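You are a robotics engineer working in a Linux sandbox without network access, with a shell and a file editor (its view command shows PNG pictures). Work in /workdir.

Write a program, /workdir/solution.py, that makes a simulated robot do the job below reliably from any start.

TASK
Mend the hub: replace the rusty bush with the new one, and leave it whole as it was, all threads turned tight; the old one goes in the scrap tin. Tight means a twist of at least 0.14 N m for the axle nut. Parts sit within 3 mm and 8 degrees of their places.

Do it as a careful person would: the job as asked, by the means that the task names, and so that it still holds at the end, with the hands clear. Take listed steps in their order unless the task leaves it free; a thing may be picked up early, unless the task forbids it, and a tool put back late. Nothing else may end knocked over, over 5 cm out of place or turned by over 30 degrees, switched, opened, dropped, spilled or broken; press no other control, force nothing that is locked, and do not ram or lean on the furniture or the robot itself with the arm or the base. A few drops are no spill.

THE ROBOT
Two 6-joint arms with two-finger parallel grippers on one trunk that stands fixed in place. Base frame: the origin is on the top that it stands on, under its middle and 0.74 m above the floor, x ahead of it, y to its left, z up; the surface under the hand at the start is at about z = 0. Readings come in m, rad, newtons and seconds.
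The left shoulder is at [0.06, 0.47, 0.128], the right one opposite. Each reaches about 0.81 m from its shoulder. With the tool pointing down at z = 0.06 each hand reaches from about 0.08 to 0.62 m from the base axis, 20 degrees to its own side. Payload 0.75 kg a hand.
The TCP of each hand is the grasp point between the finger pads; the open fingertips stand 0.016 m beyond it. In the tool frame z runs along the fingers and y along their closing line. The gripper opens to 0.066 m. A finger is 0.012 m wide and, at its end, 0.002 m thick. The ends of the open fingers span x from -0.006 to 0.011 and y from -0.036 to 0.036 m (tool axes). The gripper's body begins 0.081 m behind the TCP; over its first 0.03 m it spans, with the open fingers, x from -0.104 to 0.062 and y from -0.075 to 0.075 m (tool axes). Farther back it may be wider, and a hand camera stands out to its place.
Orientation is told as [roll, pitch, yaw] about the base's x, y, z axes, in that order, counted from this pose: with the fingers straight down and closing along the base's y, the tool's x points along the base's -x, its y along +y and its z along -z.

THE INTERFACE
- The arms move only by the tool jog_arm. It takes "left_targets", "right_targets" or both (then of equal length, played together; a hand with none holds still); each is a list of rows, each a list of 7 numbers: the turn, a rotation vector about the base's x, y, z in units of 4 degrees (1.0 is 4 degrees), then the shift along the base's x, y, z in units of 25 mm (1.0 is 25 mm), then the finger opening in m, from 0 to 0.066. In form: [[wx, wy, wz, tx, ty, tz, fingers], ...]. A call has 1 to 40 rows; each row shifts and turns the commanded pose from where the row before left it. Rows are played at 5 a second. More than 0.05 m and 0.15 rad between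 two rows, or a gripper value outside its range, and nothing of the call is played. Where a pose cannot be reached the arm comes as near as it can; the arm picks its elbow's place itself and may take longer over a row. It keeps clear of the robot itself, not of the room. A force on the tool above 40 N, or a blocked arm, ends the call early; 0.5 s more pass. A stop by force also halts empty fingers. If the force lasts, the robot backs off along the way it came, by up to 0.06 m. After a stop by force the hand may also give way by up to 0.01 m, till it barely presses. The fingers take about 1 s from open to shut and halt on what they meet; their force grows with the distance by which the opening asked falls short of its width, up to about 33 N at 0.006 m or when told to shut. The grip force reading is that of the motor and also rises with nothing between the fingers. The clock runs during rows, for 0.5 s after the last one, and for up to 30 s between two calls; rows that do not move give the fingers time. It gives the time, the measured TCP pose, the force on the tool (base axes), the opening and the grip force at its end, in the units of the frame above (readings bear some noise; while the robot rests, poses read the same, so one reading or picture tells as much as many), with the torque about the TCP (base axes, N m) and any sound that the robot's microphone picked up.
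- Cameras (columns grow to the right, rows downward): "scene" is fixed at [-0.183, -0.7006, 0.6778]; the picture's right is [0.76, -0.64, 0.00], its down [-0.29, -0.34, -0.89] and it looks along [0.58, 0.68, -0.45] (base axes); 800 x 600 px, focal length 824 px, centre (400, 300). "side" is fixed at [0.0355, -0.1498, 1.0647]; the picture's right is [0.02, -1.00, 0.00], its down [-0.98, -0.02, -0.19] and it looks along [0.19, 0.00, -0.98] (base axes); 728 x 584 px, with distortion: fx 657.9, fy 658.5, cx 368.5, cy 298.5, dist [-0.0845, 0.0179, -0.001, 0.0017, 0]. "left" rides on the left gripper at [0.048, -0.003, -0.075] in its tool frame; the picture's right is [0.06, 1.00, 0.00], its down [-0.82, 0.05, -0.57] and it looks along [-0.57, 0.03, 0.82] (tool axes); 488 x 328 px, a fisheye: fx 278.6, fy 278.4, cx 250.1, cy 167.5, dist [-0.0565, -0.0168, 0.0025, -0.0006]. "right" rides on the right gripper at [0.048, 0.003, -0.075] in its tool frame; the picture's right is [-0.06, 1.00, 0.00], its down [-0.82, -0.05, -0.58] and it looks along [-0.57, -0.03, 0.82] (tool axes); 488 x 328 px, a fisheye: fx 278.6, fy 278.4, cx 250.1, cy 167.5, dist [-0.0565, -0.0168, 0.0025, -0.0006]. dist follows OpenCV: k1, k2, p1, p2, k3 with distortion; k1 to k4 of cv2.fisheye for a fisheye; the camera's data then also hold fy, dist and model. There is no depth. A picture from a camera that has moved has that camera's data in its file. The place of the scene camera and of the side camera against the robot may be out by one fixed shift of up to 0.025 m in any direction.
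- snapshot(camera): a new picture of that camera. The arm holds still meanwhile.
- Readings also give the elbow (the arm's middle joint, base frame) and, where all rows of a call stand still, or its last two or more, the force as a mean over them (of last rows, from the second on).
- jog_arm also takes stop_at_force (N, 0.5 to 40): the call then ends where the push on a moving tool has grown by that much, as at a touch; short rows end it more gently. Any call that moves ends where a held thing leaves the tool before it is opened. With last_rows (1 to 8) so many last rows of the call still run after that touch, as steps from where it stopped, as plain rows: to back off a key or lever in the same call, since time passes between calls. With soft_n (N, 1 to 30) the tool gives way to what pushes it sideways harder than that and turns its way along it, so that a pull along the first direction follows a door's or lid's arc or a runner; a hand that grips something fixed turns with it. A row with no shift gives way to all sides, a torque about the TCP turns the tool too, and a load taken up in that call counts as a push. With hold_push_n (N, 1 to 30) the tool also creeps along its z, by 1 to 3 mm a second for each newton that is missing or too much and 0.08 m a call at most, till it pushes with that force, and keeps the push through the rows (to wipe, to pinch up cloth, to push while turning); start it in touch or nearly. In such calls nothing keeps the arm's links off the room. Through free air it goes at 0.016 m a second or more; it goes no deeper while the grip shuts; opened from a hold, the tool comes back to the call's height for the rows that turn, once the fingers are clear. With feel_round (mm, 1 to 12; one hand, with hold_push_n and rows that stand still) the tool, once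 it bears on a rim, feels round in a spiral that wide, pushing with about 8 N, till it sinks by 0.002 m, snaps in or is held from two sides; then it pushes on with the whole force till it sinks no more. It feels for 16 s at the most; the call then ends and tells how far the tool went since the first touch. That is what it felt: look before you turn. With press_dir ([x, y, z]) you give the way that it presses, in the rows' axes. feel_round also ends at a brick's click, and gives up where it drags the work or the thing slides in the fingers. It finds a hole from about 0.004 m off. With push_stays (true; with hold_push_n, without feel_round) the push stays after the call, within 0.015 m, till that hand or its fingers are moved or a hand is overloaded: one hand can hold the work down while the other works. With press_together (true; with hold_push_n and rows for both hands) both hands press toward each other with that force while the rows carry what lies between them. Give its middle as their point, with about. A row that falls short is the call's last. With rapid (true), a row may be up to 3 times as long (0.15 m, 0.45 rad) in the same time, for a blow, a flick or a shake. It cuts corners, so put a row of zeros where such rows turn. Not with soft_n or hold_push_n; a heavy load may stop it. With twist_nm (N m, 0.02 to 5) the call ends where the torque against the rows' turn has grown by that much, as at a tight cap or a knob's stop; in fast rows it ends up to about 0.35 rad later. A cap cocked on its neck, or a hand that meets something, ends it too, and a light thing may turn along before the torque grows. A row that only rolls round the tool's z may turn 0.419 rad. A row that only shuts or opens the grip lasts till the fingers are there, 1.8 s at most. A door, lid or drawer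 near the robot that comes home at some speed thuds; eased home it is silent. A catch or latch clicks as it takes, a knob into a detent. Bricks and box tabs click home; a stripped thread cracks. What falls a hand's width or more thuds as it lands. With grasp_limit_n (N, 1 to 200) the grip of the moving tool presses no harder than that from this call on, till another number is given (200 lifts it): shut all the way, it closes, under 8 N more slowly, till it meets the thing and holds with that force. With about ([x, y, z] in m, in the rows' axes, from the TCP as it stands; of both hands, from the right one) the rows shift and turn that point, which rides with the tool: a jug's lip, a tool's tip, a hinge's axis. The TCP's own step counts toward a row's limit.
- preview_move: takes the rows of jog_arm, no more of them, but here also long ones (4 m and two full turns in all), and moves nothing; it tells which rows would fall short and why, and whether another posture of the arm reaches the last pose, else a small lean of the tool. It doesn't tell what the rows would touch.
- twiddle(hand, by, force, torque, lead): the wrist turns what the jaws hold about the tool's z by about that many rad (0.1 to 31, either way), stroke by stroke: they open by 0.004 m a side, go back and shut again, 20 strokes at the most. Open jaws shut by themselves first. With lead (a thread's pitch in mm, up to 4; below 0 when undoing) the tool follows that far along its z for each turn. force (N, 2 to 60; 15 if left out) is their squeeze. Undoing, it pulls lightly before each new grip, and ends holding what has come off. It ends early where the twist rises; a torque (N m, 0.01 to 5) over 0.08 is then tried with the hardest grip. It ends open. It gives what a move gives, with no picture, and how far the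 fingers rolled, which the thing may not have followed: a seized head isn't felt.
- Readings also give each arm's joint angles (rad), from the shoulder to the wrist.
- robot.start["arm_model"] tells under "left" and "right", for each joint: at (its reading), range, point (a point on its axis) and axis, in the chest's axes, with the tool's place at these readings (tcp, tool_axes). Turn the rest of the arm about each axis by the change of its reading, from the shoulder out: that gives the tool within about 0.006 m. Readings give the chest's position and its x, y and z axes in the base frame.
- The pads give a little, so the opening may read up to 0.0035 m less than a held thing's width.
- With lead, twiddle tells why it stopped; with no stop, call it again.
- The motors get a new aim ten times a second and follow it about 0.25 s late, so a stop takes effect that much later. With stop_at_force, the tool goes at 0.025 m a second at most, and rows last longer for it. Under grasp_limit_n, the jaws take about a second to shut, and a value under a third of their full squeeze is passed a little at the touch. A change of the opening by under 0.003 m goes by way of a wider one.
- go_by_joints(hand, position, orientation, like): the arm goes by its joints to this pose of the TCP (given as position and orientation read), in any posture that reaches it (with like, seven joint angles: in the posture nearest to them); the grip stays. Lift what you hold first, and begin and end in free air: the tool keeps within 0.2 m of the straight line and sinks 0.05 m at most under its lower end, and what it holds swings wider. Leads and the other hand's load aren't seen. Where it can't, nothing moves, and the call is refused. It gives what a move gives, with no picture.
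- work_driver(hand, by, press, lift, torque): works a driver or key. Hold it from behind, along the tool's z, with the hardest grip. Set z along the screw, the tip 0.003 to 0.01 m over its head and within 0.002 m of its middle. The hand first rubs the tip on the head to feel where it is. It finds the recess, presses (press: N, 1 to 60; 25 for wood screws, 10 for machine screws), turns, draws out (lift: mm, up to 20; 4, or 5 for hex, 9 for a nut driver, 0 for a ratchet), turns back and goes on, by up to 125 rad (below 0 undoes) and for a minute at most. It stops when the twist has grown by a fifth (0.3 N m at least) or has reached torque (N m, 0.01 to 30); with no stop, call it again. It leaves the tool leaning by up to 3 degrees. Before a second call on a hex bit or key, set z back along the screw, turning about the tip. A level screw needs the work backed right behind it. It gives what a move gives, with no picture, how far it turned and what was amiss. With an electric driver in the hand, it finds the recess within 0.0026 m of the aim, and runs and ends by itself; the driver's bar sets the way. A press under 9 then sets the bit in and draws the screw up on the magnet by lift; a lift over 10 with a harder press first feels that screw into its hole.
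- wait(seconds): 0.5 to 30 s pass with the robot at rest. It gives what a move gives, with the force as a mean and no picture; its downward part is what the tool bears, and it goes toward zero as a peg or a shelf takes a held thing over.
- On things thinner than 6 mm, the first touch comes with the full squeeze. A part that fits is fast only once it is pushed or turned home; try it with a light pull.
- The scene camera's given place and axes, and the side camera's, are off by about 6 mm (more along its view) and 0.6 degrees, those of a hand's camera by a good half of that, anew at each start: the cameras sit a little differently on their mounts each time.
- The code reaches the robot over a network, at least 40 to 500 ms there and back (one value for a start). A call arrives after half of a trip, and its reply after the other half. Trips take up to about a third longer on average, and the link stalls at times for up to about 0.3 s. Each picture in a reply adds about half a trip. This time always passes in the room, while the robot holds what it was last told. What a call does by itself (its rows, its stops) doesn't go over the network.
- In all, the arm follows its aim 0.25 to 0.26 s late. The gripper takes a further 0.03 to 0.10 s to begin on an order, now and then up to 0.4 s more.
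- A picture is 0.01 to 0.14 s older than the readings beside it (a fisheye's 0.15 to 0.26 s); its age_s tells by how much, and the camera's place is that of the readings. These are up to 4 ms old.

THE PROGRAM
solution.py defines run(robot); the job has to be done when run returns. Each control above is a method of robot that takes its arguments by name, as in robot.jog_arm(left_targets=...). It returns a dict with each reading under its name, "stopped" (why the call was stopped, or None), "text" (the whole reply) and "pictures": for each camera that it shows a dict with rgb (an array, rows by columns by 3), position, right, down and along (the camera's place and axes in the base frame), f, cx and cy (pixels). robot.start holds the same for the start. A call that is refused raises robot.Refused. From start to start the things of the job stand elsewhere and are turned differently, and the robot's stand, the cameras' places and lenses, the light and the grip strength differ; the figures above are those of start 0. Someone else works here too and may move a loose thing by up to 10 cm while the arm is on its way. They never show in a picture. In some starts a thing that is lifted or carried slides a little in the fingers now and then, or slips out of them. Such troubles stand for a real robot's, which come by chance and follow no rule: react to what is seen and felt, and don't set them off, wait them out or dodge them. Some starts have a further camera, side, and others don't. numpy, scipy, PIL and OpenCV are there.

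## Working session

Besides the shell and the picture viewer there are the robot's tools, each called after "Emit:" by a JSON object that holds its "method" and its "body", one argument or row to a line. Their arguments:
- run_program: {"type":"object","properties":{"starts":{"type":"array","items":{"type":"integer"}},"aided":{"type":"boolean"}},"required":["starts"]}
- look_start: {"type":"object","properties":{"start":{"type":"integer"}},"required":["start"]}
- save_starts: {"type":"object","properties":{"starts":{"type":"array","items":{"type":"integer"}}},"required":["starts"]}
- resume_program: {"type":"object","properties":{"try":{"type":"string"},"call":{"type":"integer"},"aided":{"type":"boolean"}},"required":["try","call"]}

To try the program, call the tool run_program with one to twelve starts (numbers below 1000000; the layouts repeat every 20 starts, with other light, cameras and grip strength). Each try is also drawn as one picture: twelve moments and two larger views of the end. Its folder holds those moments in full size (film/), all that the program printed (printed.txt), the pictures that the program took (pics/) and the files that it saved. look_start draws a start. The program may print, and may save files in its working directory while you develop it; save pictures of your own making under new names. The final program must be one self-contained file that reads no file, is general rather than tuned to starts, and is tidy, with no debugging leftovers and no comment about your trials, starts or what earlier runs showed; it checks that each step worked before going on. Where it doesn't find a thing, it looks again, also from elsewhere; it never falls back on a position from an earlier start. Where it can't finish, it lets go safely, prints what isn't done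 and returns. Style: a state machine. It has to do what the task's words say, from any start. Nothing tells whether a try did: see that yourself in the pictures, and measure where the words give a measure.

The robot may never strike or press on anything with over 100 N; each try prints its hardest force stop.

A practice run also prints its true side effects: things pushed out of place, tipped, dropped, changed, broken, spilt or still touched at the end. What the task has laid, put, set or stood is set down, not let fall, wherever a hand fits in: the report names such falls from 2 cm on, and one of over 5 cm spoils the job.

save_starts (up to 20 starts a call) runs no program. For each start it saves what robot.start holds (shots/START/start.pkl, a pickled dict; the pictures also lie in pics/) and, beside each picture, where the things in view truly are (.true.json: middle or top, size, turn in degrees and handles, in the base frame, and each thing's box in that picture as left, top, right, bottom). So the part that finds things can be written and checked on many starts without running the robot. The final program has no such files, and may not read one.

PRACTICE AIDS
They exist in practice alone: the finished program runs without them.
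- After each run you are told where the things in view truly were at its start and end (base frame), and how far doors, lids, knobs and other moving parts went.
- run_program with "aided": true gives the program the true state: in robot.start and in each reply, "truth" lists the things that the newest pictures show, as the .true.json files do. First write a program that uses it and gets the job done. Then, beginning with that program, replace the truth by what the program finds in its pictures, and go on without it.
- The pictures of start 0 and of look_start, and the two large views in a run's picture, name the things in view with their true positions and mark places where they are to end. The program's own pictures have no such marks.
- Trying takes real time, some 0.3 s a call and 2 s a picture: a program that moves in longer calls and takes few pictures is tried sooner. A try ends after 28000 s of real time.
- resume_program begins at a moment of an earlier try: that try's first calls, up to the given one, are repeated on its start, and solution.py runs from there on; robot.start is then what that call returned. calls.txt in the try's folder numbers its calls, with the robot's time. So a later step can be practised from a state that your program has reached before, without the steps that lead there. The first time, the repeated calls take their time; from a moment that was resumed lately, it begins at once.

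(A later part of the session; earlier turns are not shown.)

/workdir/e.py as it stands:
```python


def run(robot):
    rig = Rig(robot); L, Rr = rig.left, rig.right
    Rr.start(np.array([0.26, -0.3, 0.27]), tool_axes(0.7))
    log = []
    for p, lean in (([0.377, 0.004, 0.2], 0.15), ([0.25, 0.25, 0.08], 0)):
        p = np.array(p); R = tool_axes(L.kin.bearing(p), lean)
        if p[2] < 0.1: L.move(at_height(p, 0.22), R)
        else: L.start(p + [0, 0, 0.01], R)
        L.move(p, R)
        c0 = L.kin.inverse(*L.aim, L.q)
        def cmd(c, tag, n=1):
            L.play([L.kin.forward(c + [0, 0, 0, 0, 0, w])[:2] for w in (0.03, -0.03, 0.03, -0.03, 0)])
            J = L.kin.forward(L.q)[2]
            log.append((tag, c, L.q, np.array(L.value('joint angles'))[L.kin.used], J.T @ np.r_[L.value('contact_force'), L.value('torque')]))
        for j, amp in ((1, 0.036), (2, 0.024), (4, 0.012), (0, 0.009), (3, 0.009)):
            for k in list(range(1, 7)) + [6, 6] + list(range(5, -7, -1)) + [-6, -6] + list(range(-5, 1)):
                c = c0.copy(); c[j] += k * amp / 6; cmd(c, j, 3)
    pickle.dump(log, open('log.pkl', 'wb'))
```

```bash
cd /workdir; ls; cat build.sh; wc -l src/*; cat src/a_base.py src/b_cam.py
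```

```text
build.sh
cam.py
e.py
e_survey.py
geo.py
lib0.py
mont.py
old
pics
plot.py
runs
shots
solution.py
src
start0
t.py
t2.py
t3.py
t4.py
t5.py
t6.py
tl.py
v
cat src/a_base.py src/b_cam.py src/c_models.py src/d_arm.py src/dev.py e.py > solution.py
python3 -c "import solution"
  122 src/a_base.py
  136 src/b_cam.py
  227 src/c_models.py
  184 src/c_parts.py
  203 src/d_arm.py
   49 src/dev.py
  921 total
from functools import cached_property

import cv2
import numpy as np
from scipy.optimize import least_squares
from scipy.spatial.transform import Rotation

MM = 1e-3
DEG = np.pi / 180
UP = np.array([0.0, 0.0, 1.0])
FINGERS_DOWN = np.diag([-1.0, 1.0, -1.0])
OPEN = 0.066
TIP = 0.016


def unit(v):
    return v / (np.linalg.norm(v, axis=-1, keepdims=True) + 1e-12)


def turn(vector):
    return cv2.Rodrigues(np.asarray(vector, float))[0]


def turn_vector(R):
    return Rotation.from_matrix(R).as_rotvec()


def about_z(angle):
    return turn(UP * angle)


def wrap(angle, period=2 * np.pi):
    return (angle + period / 2) % period - period / 2


def heading(v):
    return float(np.arctan2(v[1], v[0]))


def toward(angle):
    return np.array([np.cos(angle), np.sin(angle), 0.0])


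def at_height(p, z):
    return np.array([p[0], p[1], z])


def apart(a, b):
    return float(np.hypot(a[0] - b[0], a[1] - b[1]))


def tool_axes(yaw, lean=0.0):
    """Tool axes with the camera looking toward yaw and the fingers leaning that way."""
    return about_z(yaw) @ turn([0, -lean, 0]) @ FINGERS_DOWN


class Setback(Exception):
    """A step did not work out."""


class Kinematics:
    """The six moving joints of one arm, from the model that the robot gives."""

    def __init__(self, start, name):
        model = start['arm_model'][name]
        chest, axes = np.array(start['chest position']), np.array(start['chest axes']).T
        self.used = [i for i, (lo, hi) in enumerate(model['range']) if hi > lo]
        self.at = np.array(model['at'])[self.used]
        self.points = np.array(model['point'])[self.used] @ axes.T + chest
        self.axes = unit(np.array(model['axis'])[self.used] @ axes.T)
        self.tcp = axes @ model['tcp'] + chest
        self.tool = axes @ Rotation.from_matrix(np.array(model['tool_axes']).T).as_matrix()
        self.shoulder, elbow, wrist = self.points[[1, 2, 4]]
        upper, fore = elbow - self.shoulder, wrist - elbow
        self.hand = np.linalg.norm(self.tcp - wrist)
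        self.span = np.linalg.norm(upper) + np.linalg.norm(fore)
        self.straight = self.at[2] - np.arctan2(np.cross(upper, fore) @ self.axes[2], upper @ fore)
        self.facing = heading(wrist - self.shoulder)
        self.roll_sign = np.sign(self.axes[5] @ self.tool[:, 2])
        self.low, self.high = (np.array(model['range'])[self.used] + [0.17, -0.17]).T
        self.low[2], self.low[4] = self.straight + 0.2, 0.3

    def forward(self, q):
        """TCP, tool axes and Jacobian (shift over turn)."""
        R, t = np.eye(3), np.zeros(3)
        points, axes = [], []
        for point, axis, angle in zip(self.points, self.axes, q - self.at):
            points.append(R @ point + t)
            axes.append(R @ axis)
            R = R @ turn(axis * angle)
            t = points[-1] - R @ point
        p = R @ self.tcp + t
        return p, R @ self.tool, np.vstack([np.cross(axes, p - np.array(points)).T, np.array(axes).T])

    def error(self, q, p, R):
        now, axes, J = self.forward(q)
        return np.r_[p - now, turn_vector(R @ axes.T)], J

    def inverse(self, p, R, q=None):
        """The joints for a pose, near q or else with the elbow up; None if there are none."""
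        if self.stretch(p, R) >= 1:
            return None
        fresh = q is None
        if fresh:
            swing = wrap(self.bearing(p - R[:, 2] * self.hand) - self.facing) * self.axes[0, 2]
            q = np.array([self.at[0] + swing, 0, 1.4, 0, 1.5, 0])
            q[5] = self.roll_sign * heading(self.forward(q)[1].T @ R[:, 0])
        for _ in range(60):
            error, J = self.error(q, p, R)
            if np.abs(error).max() < 1e-6:
                return np.r_[q[:5], wrap(q[5])] if fresh else q
            step = np.linalg.solve(J.T @ J + 1e-7 * np.eye(6), J.T @ error)
            q = q + step * min(1.0, 0.25 / np.abs(step).max())
            q[2] = max(q[2], self.straight + 0.01)
        return None

    def stretch(self, p, R):
        """Distance from shoulder to wrist as a share of the straight arm."""
        return np.linalg.norm(p - R[:, 2] * self.hand - self.shoulder) / self.span

    def bearing(self, p):
        return heading(p - self.shoulder)


class View:
    """One picture of a fisheye hand camera. Pixel centres lie on whole numbers."""

    def __init__(self, picture):
        self.rgb = np.asarray(picture['rgb'])
        self.image = self.rgb.astype(np.float32)
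        self.focal = np.array([picture['f'], picture.get('fy', picture['f'])])
        self.middle = np.array([picture['cx'], picture['cy']]) - 0.5
        self.dist = np.asarray(picture['dist'], float)
        self.p = np.array(picture['position'], float)
        axes = np.array([picture['right'], picture['down'], picture['along']], float).T
        self.R = Rotation.from_matrix(axes).as_matrix()
        self.clear = self.lens_mask()

    def lens_mask(self):
        rows, columns = np.indices(self.rgb.shape[:2])
        mask = np.hypot(columns - self.middle[0], rows - self.middle[1]) < 0.88 * self.focal[0]
        mask[:3] = mask[-3:] = mask[:, :3] = mask[:, -3:] = False
        return mask

    @cached_property
    def grain(self):
        """The edges' directions as complex numbers with the angle doubled; faint edges give small ones."""
        image = cv2.GaussianBlur(self.image, (0, 0), 0.8)
        slope = (cv2.Sobel(image, -1, 1, 0) + 1j * cv2.Sobel(image, -1, 0, 1)) / 8
        return ((slope ** 2).mean(2) / ((np.abs(slope) ** 2).mean(2) + 9) * self.clear).astype(np.complex64)

    def bend(self, angle):
        a, k = angle * angle, self.dist
        return 1 + a * (k[0] + a * (k[1] + a * (k[2] + a * k[3])))

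    def pixel(self, X):
        """Pixels of points given in the camera's axes."""
        r = np.hypot(X[..., 0], X[..., 1]) + 1e-12
        angle = np.minimum(np.arctan2(r, X[..., 2]), 1.4)
        return X[..., :2] * (angle * self.bend(angle) / r)[..., None] * self.focal + self.middle

    def project(self, P):
        return self.pixel((P - self.p) @ self.R)

    def ray(self, uv):
        xy = (np.asarray(uv, float) - self.middle) / self.focal
        r = np.hypot(xy[..., 0], xy[..., 1]) + 1e-12
        angle = r
        for _ in range(12):
            angle = r / self.bend(angle)
        return np.concatenate([xy * (np.sin(angle) / r)[..., None], np.cos(angle)[..., None]], -1) @ self.R.T

    def on_level(self, uv, z):
        ray = self.ray(uv)
        return self.p + ray * ((z - self.p[2]) / ray[..., 2])[..., None]

    def sees(self, uv):
        rows, columns = self.clear.shape
        at = np.clip(np.round(uv), 0, [columns - 1, rows - 1]).astype(int)
        return self.clear[at[..., 1], at[..., 0]]

    def colours(self, uv, image=None):
        flat = np.asarray(uv, np.float32).reshape(-1, 2)
        count = len(flat)
        flat = np.resize(flat, (-(-count // 512), 512, 2))
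        out = cv2.remap(self.image if image is None else image, flat[..., 0], flat[..., 1],
                        cv2.INTER_CUBIC, borderMode=cv2.BORDER_REPLICATE)
        return out.reshape((-1,) + out.shape[2:])[:count].reshape(np.shape(uv)[:-1] + out.shape[2:])

    def normals(self, P, N, T):
        """Pixels of edge points and the edge's normals there, on the side of N."""
        uv = self.project(P)
        t = unit(self.project(P + T * 1e-4) - uv)
        n = np.stack([t[:, 1], -t[:, 0]], 1)
        return uv, n * np.where(((self.project(P + N * 1e-4) - uv) * n).sum(1) < 0, -1, 1)[:, None]

    def edges(self, uv, n, reach, sign=0):
        """Offset, strength and polarity of the best edge along each normal."""
        s = np.arange(-reach - 1.5, reach + 1.51, 0.5)
        t = np.stack([-n[:, 1], n[:, 0]], 1)
        line = uv[:, None] + n[:, None] * s[None, :, None]
        profile = sum(self.colours(line + t[:, None] * k) for k in (-0.7, 0, 0.7)) / 3
        slope, s = profile[:, 2:] - profile[:, :-2], s[1:-1]
        g = np.sqrt((slope ** 2).mean(2))
        g = np.where(slope.mean(2) * np.reshape(sign, (-1, 1)) >= 0, g, 0)
        peak = (g[:, 1:-1] >= g[:, :-2]) & (g[:, 1:-1] > g[:, 2:])
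        best = np.argmax(np.where(peak, g[:, 1:-1] * np.exp(-0.5 * (s[1:-1] / reach) ** 2), 0), 1) + 1
        row = np.arange(len(uv))
        a, b, c = g[row, best - 1], g[row, best], g[row, best + 1]
        offset = s[best] + 0.5 * np.clip(0.5 * (a - c) / np.minimum(a - 2 * b + c, -1e-6), -1, 1)
        return offset, np.where(peak.any(1), b, 0), np.sign(slope[row, best].mean(1))


def finger_edges(gap):
    """Points, outward normals and tangents of the fingers' outlines, in tool axes."""
    P, N, T = [], [], []
    for side in (-1, 1):
        near, far, root, outer, back = (np.array([x, side * (gap / 2 / MM + y), z]) * MM for x, y, z in (
            (9.0, 0.05, 16.07), (-1.5, 0.05, 16.07), (-14.85, 2.98, -30), (9.0, -0.4, 16.07), (15.55, 12.17, -15)))
        for a, b, normal, share in ((near, far, [0, -side, 0], np.linspace(0.25, 0.75, 8)),
                                    (far, root, [0, -side, 0], np.linspace(0.06, 0.95, 24)),
                                    (outer, back, [0, side, 0], np.linspace(0.08, 0.95, 20))):
            P.append(a + (b - a) * share[:, None])
            N.append(np.tile(normal, (len(share), 1)))
            T.append(np.tile(unit(b - a), (len(share), 1)))
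    return np.concatenate(P), np.concatenate(N), np.concatenate(T)


def finger_mask(view, tool_p, tool_R, gap):
    """The pixels that the fingers cover."""
    mask = np.zeros(view.clear.shape, np.uint8)
    for side in (-1, 1):
        corners = np.array([(-27, 5.6, -72), (-1.5, 0, 16), (9, 0, 16), (17, 15, -22), (27, 17, -27),
                            (29, 40, -30), (29, 60, -60), (10, 40, -72)]) * MM
        corners[:, 1] = side * (corners[:, 1] + gap / 2)
        rim = np.concatenate([np.linspace(a, b, 8) for a, b in zip(corners, np.roll(corners, -1, 0))])
        cv2.fillPoly(mask, [np.round(view.project(rim @ tool_R.T + tool_p)).astype(np.int32)], 1)
    return cv2.dilate(mask, np.ones((5, 5), np.uint8)) > 0


def fit_mount(view, mount, gap):
    """The camera's true place and axes in the tool frame, from the fingers' outlines, and the share that fits."""
    P, N, T = finger_edges(gap)
    x = np.zeros(6)

    def place(x):
        view.p, view.R = mount[0] + x[:3] * MM, mount[1] @ turn(x[3:] * MM)
        return view.project(P)

    for reach in (20, 12, 6, 3, 2):
        place(x)
        uv, n = view.normals(P, N, T)
        offset, strength, _ = view.edges(uv, n, reach, 1)
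        seen, ok = uv + n * offset[:, None], strength > 6
        x = least_squares(lambda x: np.r_[((place(x) - seen) * n).sum(1)[ok] / 0.5, x / [3, 3, 5, 4, 4, 4]],
                          x, loss='cauchy', f_scale=max(1.0, reach / 3)).x
    share = np.mean(ok & (np.abs(((place(x) - seen) * n).sum(1)) < 0.6))
    return (view.p, view.R), share
```

```bash
cd /workdir; cat src/c_models.py src/c_parts.py
```

```text
BOARD = 0.012
HUB_TOP = 0.092
BUSH_TOP = 0.102
PLATE = 0.110
BOSS_TOP = 0.125
NUT_SEAT = 0.139
NUT_FREE = 0.1465
AXLE_TOP = 0.154
PIN_CIRCLE = 0.03625


def circle(radius, z, count, centre=(0, 0), first=0.0, side=1):
    """Points, normals and tangents of a level circle; side -1 makes it a hole."""
    a = first + np.arange(count) * 2 * np.pi / count
    N = np.stack([np.cos(a), np.sin(a), 0 * a], 1)
    return N * radius + [centre[0], centre[1], z], N * side, np.cross(UP, N)


def polygon(corners, shares):
    step = np.roll(corners, -1, 0) - corners
    T = np.tile(unit(step), (len(shares), 1))
    return np.concatenate([corners + step * share for share in shares]), np.cross(T, UP), T


def hexagon(radius, z, centre=(0, 0), shares=(0.2, 0.4, 0.6, 0.8)):
    return polygon(circle(radius, z, 6, centre)[0], shares)


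class Shape:
    """The edges of a thing in its own frame, each as (points, kind, name, polarity).

    The kind tells when an edge shows: 'flat' with the top face, 'top' where the wall below it faces away, 'foot' where
    the wall above it faces the camera, 'rim' in either case. Polarity 1 means brighter along the normal.
    Blocks are upright cylinders (x, y, radius, low, high) that hide edges.
    """

    def __init__(self, edges, blocks=()):
        self.P, self.N, self.T = (np.concatenate([edge[0][k] for edge in edges]) for k in range(3))
        self.kind, self.name, self.sign = (np.concatenate([[edge[k]] * len(edge[0][0]) for edge in edges])
                                           for k in (1, 2, 3))
        self.kinds = [self.kind == kind for kind in ('flat', 'top', 'foot', 'rim')]
        self.blocks = blocks

    def visible(self, eye):
        sight = unit(eye - self.P)
        above, facing = sight[:, 2] > 0.25, (sight * self.N).sum(1) > 0.05
        ok = np.select(self.kinds, [above, above & ~facing, facing, above | facing], False)
        for x, y, radius, low, high in self.blocks:
            for z in np.linspace(low, high, 8):
                Q = self.P + sight * ((z - self.P[:, 2]) / sight[:, 2])[:, None]
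                ok &= (z < self.P[:, 2] + 0.002) | (np.hypot(Q[:, 0] - x, Q[:, 1] - y) > radius)
        return ok


def seat_of(k):
    return PIN_CIRCLE * toward((k + 0.5) * np.pi / 2)


def sprocket_shape(stack=AXLE_TOP - PLATE):
    """The sprocket about the middle of its plate's top, under an axle that stands so far over it."""
    corners = [radius * toward(2.46 * DEG + k * 2 * np.pi / 34 + width / 2 / radius) for k in range(34)
               for radius, width in ((0.06414, -0.0055), (0.069, -0.0039), (0.069, 0.0039), (0.06414, 0.0055))]
    edges = [(polygon(np.array(corners), (0.5,)), 'top', 'teeth', 0),
             (circle(0.0205, 0.015, 36), 'top', 'boss', 0), (circle(0.0205, 0, 36), 'foot', 'boss', 0)]
    for k in range(4):
        edges.append((circle(0.007, 0, 12, 0.04914 * toward(k * np.pi / 2), side=-1), 'top', 'holes', 0))
        edges.append((hexagon(0.00658, 0.0017, seat_of(k), (0.35, 0.65)), 'flat', 'bolts', 0))
    return Shape(edges, [(0, 0, 0.0204, 0.001, 0.015), (0, 0, 0.012, 0.015, stack)])


def bush_face(centre=(0, 0)):
    return [(circle(0.0114, 0, 28, centre), 'flat', 'rings', 1),
            (circle(0.00665, 0, 16, centre, side=-1), 'flat', 'rings', 1),
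            (circle(0.00525, 0, 14, centre, side=-1), 'flat', 'bores', -1)]


def hub_shape(rusty=None, empty=None):
    """The bare hub about the middle of its bushes' tops."""
    edges = [(circle(0.0545, -0.0103, 90), 'top', 'rim', -1), (circle(0.0158, 0.001, 30), 'foot', 'collar', -1),
             (circle(0.0043, 0.0515, 14), 'flat', 'axle', 0)]
    blocks = [(0, 0, 0.006, 0.002, 0.049), (0, 0, 0.0156, -0.009, 0.001)]
    for k in range(4):
        centre = seat_of(k)[:2]
        if k == empty:
            edges.append((circle(0.0134, -0.0103, 36, centre, side=-1), 'foot', 'socket', -1))
            continue
        edges.append((circle(0.013, -0.0103, 28, centre), 'foot', 'feet', 1))
        edges += [(circle(0.013, 0, 28, centre), 'top', 'rust', 1)] if k == rusty else bush_face(centre)
        blocks.append((*centre, 0.0128, -0.009, 0))
    return Shape(edges, blocks)


def barrel_shape(radius, height, face):
    """A part on its side: its ends, and the streaks that light draws along its wall."""
    streaks = [circle(radius, -depth, 24) for depth in np.linspace(0.2, 0.8, 4) * height]
    return Shape([((P, N, np.tile(UP, (len(P), 1))), 'foot', 'wall', 0) for P, N, _ in streaks]
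                 + [(circle(radius, -height, 36), 'foot', 'foot', 0)] + face)


class Fit:
    """A thing's pose, with the share of its visible edge points that a picture bears out, and their count."""

    def __init__(self, p, R, share=0.0, count=0):
        self.p, self.R, self.share, self.count = np.array(p, float), R, share, count

    @property
    def yaw(self):
        return heading(self.R[:, 0])

    @property
    def tilt(self):
        return float(np.arccos(np.clip(self.R[2, 2], -1, 1)))

    def place(self, points):
        return points @ self.R.T + self.p

    def __matmul__(self, other):
        return Fit(self.place(other.p), self.R @ other.R)

    def inverse(self):
        return Fit(-self.p @ self.R, self.R.T)

    def shifted(self, step):
        return Fit(self.p + step, self.R)

    def spun(self, angle):
        return Fit(self.p, about_z(angle) @ self.R)


def outline(view, shape, fit, use):
    return view.normals(fit.place(shape.P[use]), shape.N[use] @ fit.R.T, shape.T[use] @ fit.R.T)


def fit_shape(view, shape, guess, stages, shift=0.01, tilt=0.05, spin=0.1, level=None, anchor=None):
    """Pull a shape onto the picture's edges. Stages are (reach in px, edge names or None for all).

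    shift, level (height), tilt and spin say how far the pose is expected to lie from anchor (or guess).
    """
    anchor = anchor or guess
    spread = np.array([shift, shift, level or shift, tilt, tilt, spin, 0.15])
    x = np.r_[guess.p - anchor.p, turn_vector(guess.R @ anchor.R.T), 0] / spread

    def pose(x):
        return Fit(anchor.p + x[:3] * spread[:3], turn(x[3:6] * spread[3:6]) @ anchor.R)

    for reach, names in stages:
        fit = pose(x)
        use = shape.visible((view.p - fit.p) @ fit.R) & view.sees(view.project(fit.place(shape.P)))
        if names:
            use &= np.isin(shape.name, names)
        if use.sum() < 8:
            return fit
        uv, n = outline(view, shape, fit, use)
        offset, strength, polarity = view.edges(uv, n, reach, shape.sign[use])
        seen, ok = uv + n * offset[:, None], strength > 2.5
        weight = ok * np.sqrt(np.minimum(strength / 10, 1))

        def miss(x):
            return ((view.project(pose(x).place(shape.P[use])) - seen) * n).sum(1) + x[6] * spread[6] * polarity

        scale = max(0.4, reach / 4)
        for _ in range(5):
            r = miss(x)
            J = np.stack([(miss(x + step) - r) / 1e-3 for step in np.eye(7) * 1e-3], 1)
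            w = weight ** 2 / (1 + (r / scale) ** 2) / (2 * scale) ** 2
            x = x - np.linalg.solve(J.T @ (J * w[:, None]) + np.eye(7), J.T @ (w * r) + x)
    fit = pose(x)
    fit.share, fit.count = float(np.mean(ok & (np.abs(miss(x)) < 0.7))), int(use.sum())
    return fit


def slide(view, shape, guess, reach, step=1):
    """The guess, shifted at its height by up to reach px to where the edges' directions suit it best, and that score."""
    use = shape.visible((view.p - guess.p) @ guess.R)
    uv, n = outline(view, shape, guess, use)
    shifts = np.arange(-reach, reach + 1, step)
    rows, columns = view.clear.shape
    u = np.clip(np.round(uv[:, 0]).astype(int)[:, None, None] + shifts[None, None], 0, columns - 1)
    v = np.clip(np.round(uv[:, 1]).astype(int)[:, None, None] + shifts[None, :, None], 0, rows - 1)
    agreement = (((n[:, 0] - 1j * n[:, 1]) ** 2)[:, None, None] * view.grain[v, u]).real
    groups = [shape.name[use] == name for name in np.unique(shape.name[use])]
    scores = np.array([agreement[group].mean(0) for group in groups])
    score = (scores.mean(0) + scores.min(0)) / 2
    row, column = np.unravel_index(score.argmax(), score.shape)
    p = view.on_level(view.project(guess.p) + shifts[[column, row]], guess.p[2])
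    return Fit(p, guess.R, score.max())


def best(fits):
    return max(fits, key=lambda fit: fit.share)


def contrast(view, image, inner, outer, places):
    """How much brighter the inner points are than the outer ones, for the pattern set at each place."""
    a, b = view.project(inner + places[:, None]), view.project(outer + places[:, None])
    seen = view.sees(a) & view.sees(b)
    gain = np.clip(view.colours(a, image) - view.colours(b, image), -30, 40) * seen
    return gain.sum(1) / np.maximum(seen.sum(1), 0.6 * len(inner))


def grid(centre, half, step, heights=(0.0,)):
    axis = np.arange(-half, half + step / 2, step)
    return np.stack(np.meshgrid(axis, axis, heights), -1).reshape(-1, 3) + centre


def find_sprocket(view, guess, shape, radius=0.02, yaw_known=True):
    """The best fit of the sprocket within radius of the guess."""
    image = cv2.GaussianBlur(view.image[..., 0], (0, 0), 1.2)
    inner, outer = circle(0.060, 0, 40)[0], circle(0.073, 0, 40)[0]
    places = grid(guess.p, radius, 0.003, (-0.012, 0, 0.012))
    middle = places[np.argmax(contrast(view, image, inner @ guess.R.T, outer @ guess.R.T, places))]
    for k in range(4):
        hole = 0.04914 * toward(k * np.pi / 2)
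        inner = np.vstack([inner, circle(0.010, 0, 8, hole)[0]])
        outer = np.vstack([outer, circle(0.004, 0, 8, hole)[0]])
    places = grid(middle, 0.006, 0.002, np.arange(-2, 3) * 0.006)
    tries = []
    for spin in np.arange(-12, 12.1, 3) * DEG if yaw_known else np.arange(-45, 45, 3) * DEG:
        R = guess.R @ about_z(spin)
        score = contrast(view, image, inner @ R.T, outer @ R.T, places)
        tries.append(Fit(places[score.argmax()], R, score.max()))
    plain = ('holes', 'bolts', 'boss')
    rough = fit_shape(view, shape, best(tries), ((5, plain), (3, plain), (2, plain)), tilt=0.06)
    return best(fit_shape(view, shape, Fit(rough.p, rough.R @ about_z(spin)), ((3, None), (2, None), (1.5, None)))
                for spin in ((0,) if yaw_known else (0, np.pi / 2)))


FINE = ((3, None), (2, None), (1.5, None))


class Part:
    """A loose part, with its frame in the middle of its top face.

    pose is where it was last known to be, and seated tells that this is its place on the hub.
    """

    boss = 0.0
    period = None
    sure = 0.85

    def __init__(self, name, face, width, height, depth):
        self.name, self.width, self.height, self.depth = name, width, height, depth
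        self.radius = width / 2
        self.shape, self.barrel = Shape(face), barrel_shape(width / 2, height, face[:1])
        self.pinch = np.array([0.003, 0, TIP - 0.004])
        self.pose, self.seated = None, False

    def hull(self):
        return np.vstack([circle(self.radius, z, 16)[0] for z in (0, -self.height)])

    def middle(self, fit):
        return fit.p - fit.R[:, 2] * self.height / 2

    def standing(self, spot, yaw=0.0):
        return Fit(spot + UP * self.height, about_z(yaw))

    def lying(self, spot, yaw):
        """On its side, with the top face toward yaw."""
        R = about_z(yaw) @ turn([0, np.pi / 2, 0]) @ about_z(np.pi / 2)
        return Fit(spot + UP * self.width / 2 + R[:, 2] * self.height / 2, R)

    def hold(self, yaw, lean):
        """Its pose in a tool that takes it from above, turned against it by yaw."""
        R = tool_axes(yaw, lean)
        below = 0.004 * np.cos(lean) + 0.005 * abs(np.sin(lean))
        return Fit(UP * (self.boss - self.depth + below) - R @ self.pinch, R).inverse()

    def spins(self):
        """The turns about its axis that make no difference on the hub."""
        return np.arange(-180, 180, 10) * DEG

    def locate(self, view, guess, radius, heights=(-0.006, 0, 0.006), tilt=0.015):
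        """The best fit of its face within radius of the guess."""
        sight = guess.p - view.p
        reach = int(radius / np.linalg.norm(sight) * view.focal[0]) + 1
        spins = np.arange(-0.5, 0.5, 0.2) * self.period + 0.1 * self.period if self.period else [0.0]
        rough = [best(slide(view, self.shape, Fit(guess.p + sight * height / sight[2], guess.R @ about_z(spin)), reach)
                      for spin in spins) for height in heights]
        return best(fit_shape(view, self.shape, fit, FINE, 0.005, tilt, 0.15 if self.period else tilt) for fit in rough)

    def scan(self, view, level, centre, radius, count=4):
        """The likeliest standing and lying poses of the part on a level within radius of centre."""
        rows, columns = view.clear.shape
        tiles = np.stack(np.meshgrid(np.arange(20, columns, 40), np.arange(20, rows, 40)), -1).reshape(-1, 2)
        standing, lying = [], []
        for tile in tiles[view.ray(tiles)[:, 2] < -0.45]:
            spot = view.on_level(tile, level)
            if (apart(spot, centre) < radius + 0.1 * np.linalg.norm(spot - view.p)
                    and view.clear[tile[1] - 20:tile[1] + 20, tile[0] - 20:tile[0] + 20].any()):
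                standing.append(slide(view, self.shape, self.standing(spot), 20))
                lying += [slide(view, self.barrel, self.lying(spot, heading(view.p - spot) + yaw), 20, 2)
                          for yaw in np.arange(-90, 90, 15) * DEG]
        standing, lying = (distinct([fit for fit in fits if apart(fit.p, centre) < radius], count)
                           for fits in (standing, lying))
        return [self.locate(view, fit, 0.002) for fit in standing], lying


class Nut(Part):
    period = np.pi / 3

    def __init__(self):
        face = [(hexagon(0.01097, 0, shares=np.linspace(0.2, 0.8, 6)), 'rim', 'rim', 0),
                (circle(0.0063, 0, 24, side=-1), 'flat', 'bores', -1)]
        super().__init__('axle nut', face, 0.019, 0.011, 0.008)
        self.radius, self.pinch[0] = 0.011, 0.0


class Spacer(Part):
    def __init__(self):
        face = [(circle(0.011, 0, 36), 'rim', 'rim', 0), (circle(0.0068, 0, 24, side=-1), 'flat', 'bores', -1)]
        super().__init__('spacer', face, 0.022, 0.014, 0.010)


class NewBush(Part):
    sure = 0.68

    def __init__(self):
        super().__init__('new bush', [(circle(0.013, 0, 36), 'rim', 'rim', -1)] + bush_face(), 0.026, 0.024, 0.010)


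class RustyBush(Part):
    sure = 0.6

    def __init__(self):
        face = [(circle(0.013, 0, 36), 'rim', 'rim', 0), (circle(0.00525, 0, 16, side=-1), 'flat', 'bores', 0)]
        super().__init__('rusty bush', face, 0.026, 0.024, 0.0085)


class Sprocket(Part):
    """Its frame lies in the middle of its plate's top; it is taken by its boss."""

    boss = BOSS_TOP - PLATE
    sure = 0.6

    def __init__(self):
        super().__init__('sprocket', [(circle(0.069, 0, 36), 'rim', 'rim', 0)], 0.042, 0.026, 0.011)
        self.radius, self.shape = 0.069, sprocket_shape()

    def hull(self):
        return np.vstack([circle(radius, z, count)[0] for radius, z, count in (
            (0.069, -0.007, 36), (0.05, -0.007, 24), (0.04, -0.026, 20), (0.02, -0.026, 12))] + [-UP * 0.026])

    def spins(self):
        return [0.0]

    def locate(self, view, guess, radius, heights=None, tilt=None):
        return find_sprocket(view, guess, self.shape, radius)

    def scan(self, view, level, centre, radius, count=3):
        image = cv2.GaussianBlur(view.image[..., 0], (0, 0), 2)
        places = grid(at_height(centre, level + self.height), radius, 0.008)
        score = contrast(view, image, circle(0.056, 0, 24)[0], circle(0.077, 0, 24)[0], places)
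        rough = distinct([Fit(places[k], np.eye(3), score[k]) for k in np.argsort(-score)[:200]], count, 0.05)
        return [find_sprocket(view, fit, self.shape, 0.012, False) for fit in rough], []


def distinct(fits, count, spacing=0.015):
    """The best fits that lie apart from each other."""
    chosen = []
    for fit in sorted(fits, key=lambda fit: -fit.share):
        if len(chosen) < count and all(apart(fit.p, other.p) > spacing for other in chosen):
            chosen.append(fit)
    return chosen


def find_bare_hub(view, guess, shape, radius):
    sight = guess.p - view.p
    reach = int(radius / np.linalg.norm(sight) * view.focal[0]) + 1
    rough = best(slide(view, shape, Fit(guess.p + sight * height / sight[2], guess.R @ about_z(spin)), reach, 1 + reach // 20)
                 for height in np.arange(-2, 3) * 0.003 for spin in (-3 * DEG, 0, 3 * DEG))
    return fit_shape(view, shape, rough, ((4, None),) + FINE, tilt=0.04)


def is_red(colours):
    red, green, blue = np.moveaxis(colours, -1, 0)
    return (red > 1.35 * green + 12) & (green - blue < 0.22 * (red - green))


def find_tin(view):
    """The pose of the red tin's rim, if the picture shows the whole of it."""
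    mask = is_red(cv2.GaussianBlur(view.image, (0, 0), 1)) & view.clear
    found = []
    for contour in cv2.findContours(mask.astype(np.uint8), cv2.RETR_EXTERNAL, cv2.CHAIN_APPROX_NONE)[0]:
        rim = contour[:, 0].astype(float)
        if len(rim) < 80 or view.ray(rim)[:, 2].max() > -0.3:
            continue
        (x, y), sides, angle = cv2.minAreaRect((view.on_level(rim, 0.036)[:, :2] / MM).astype(np.float32))
        cut = np.mean([~view.sees(rim + step) for step in ((2, 0), (-2, 0), (0, 2), (0, -2))])
        if 92 < max(sides) < 135 and 70 < min(sides) < 108 and cut < 0.1:
            found.append(Fit([x * MM, y * MM, 0.036], about_z(angle * DEG + np.pi / 2 * (sides[0] < sides[1])), 1 - cut))
    return best(found) if found else None


def bare_places(view, centre, radius):
    """Places round centre, each at its height, and how far the picture is from showing bare ground within radius."""
    step = 0.003
    places = grid(at_height(centre, BOARD / 2), 0.18, step)
    size = int(round(np.sqrt(len(places))))
    uv = view.project(places).reshape(size, size, 2)
    colours = view.colours(uv, cv2.GaussianBlur(view.image, (0, 0), 1))
    shade = cv2.GaussianBlur(np.log(np.maximum(colours, 0) + 20), (0, 0), 0.7)
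    busy = np.hypot(cv2.Sobel(shade, -1, 1, 0), cv2.Sobel(shade, -1, 0, 1)).max(2)
    busy[~view.sees(uv) | is_red(colours)] = 9
    busy[[0, -1]] = busy[:, [0, -1]] = 9
    across = 2 * int(radius / step) + 1
    busy = cv2.dilate(busy, cv2.getStructuringElement(cv2.MORPH_ELLIPSE, (across, across)))
    wood = cv2.blur(shade[..., 0] - shade[..., 2], (7, 7)) > 0.16
    places[:, 2] = np.where(wood.ravel(), 0, BOARD)
    return places, busy.ravel()
```

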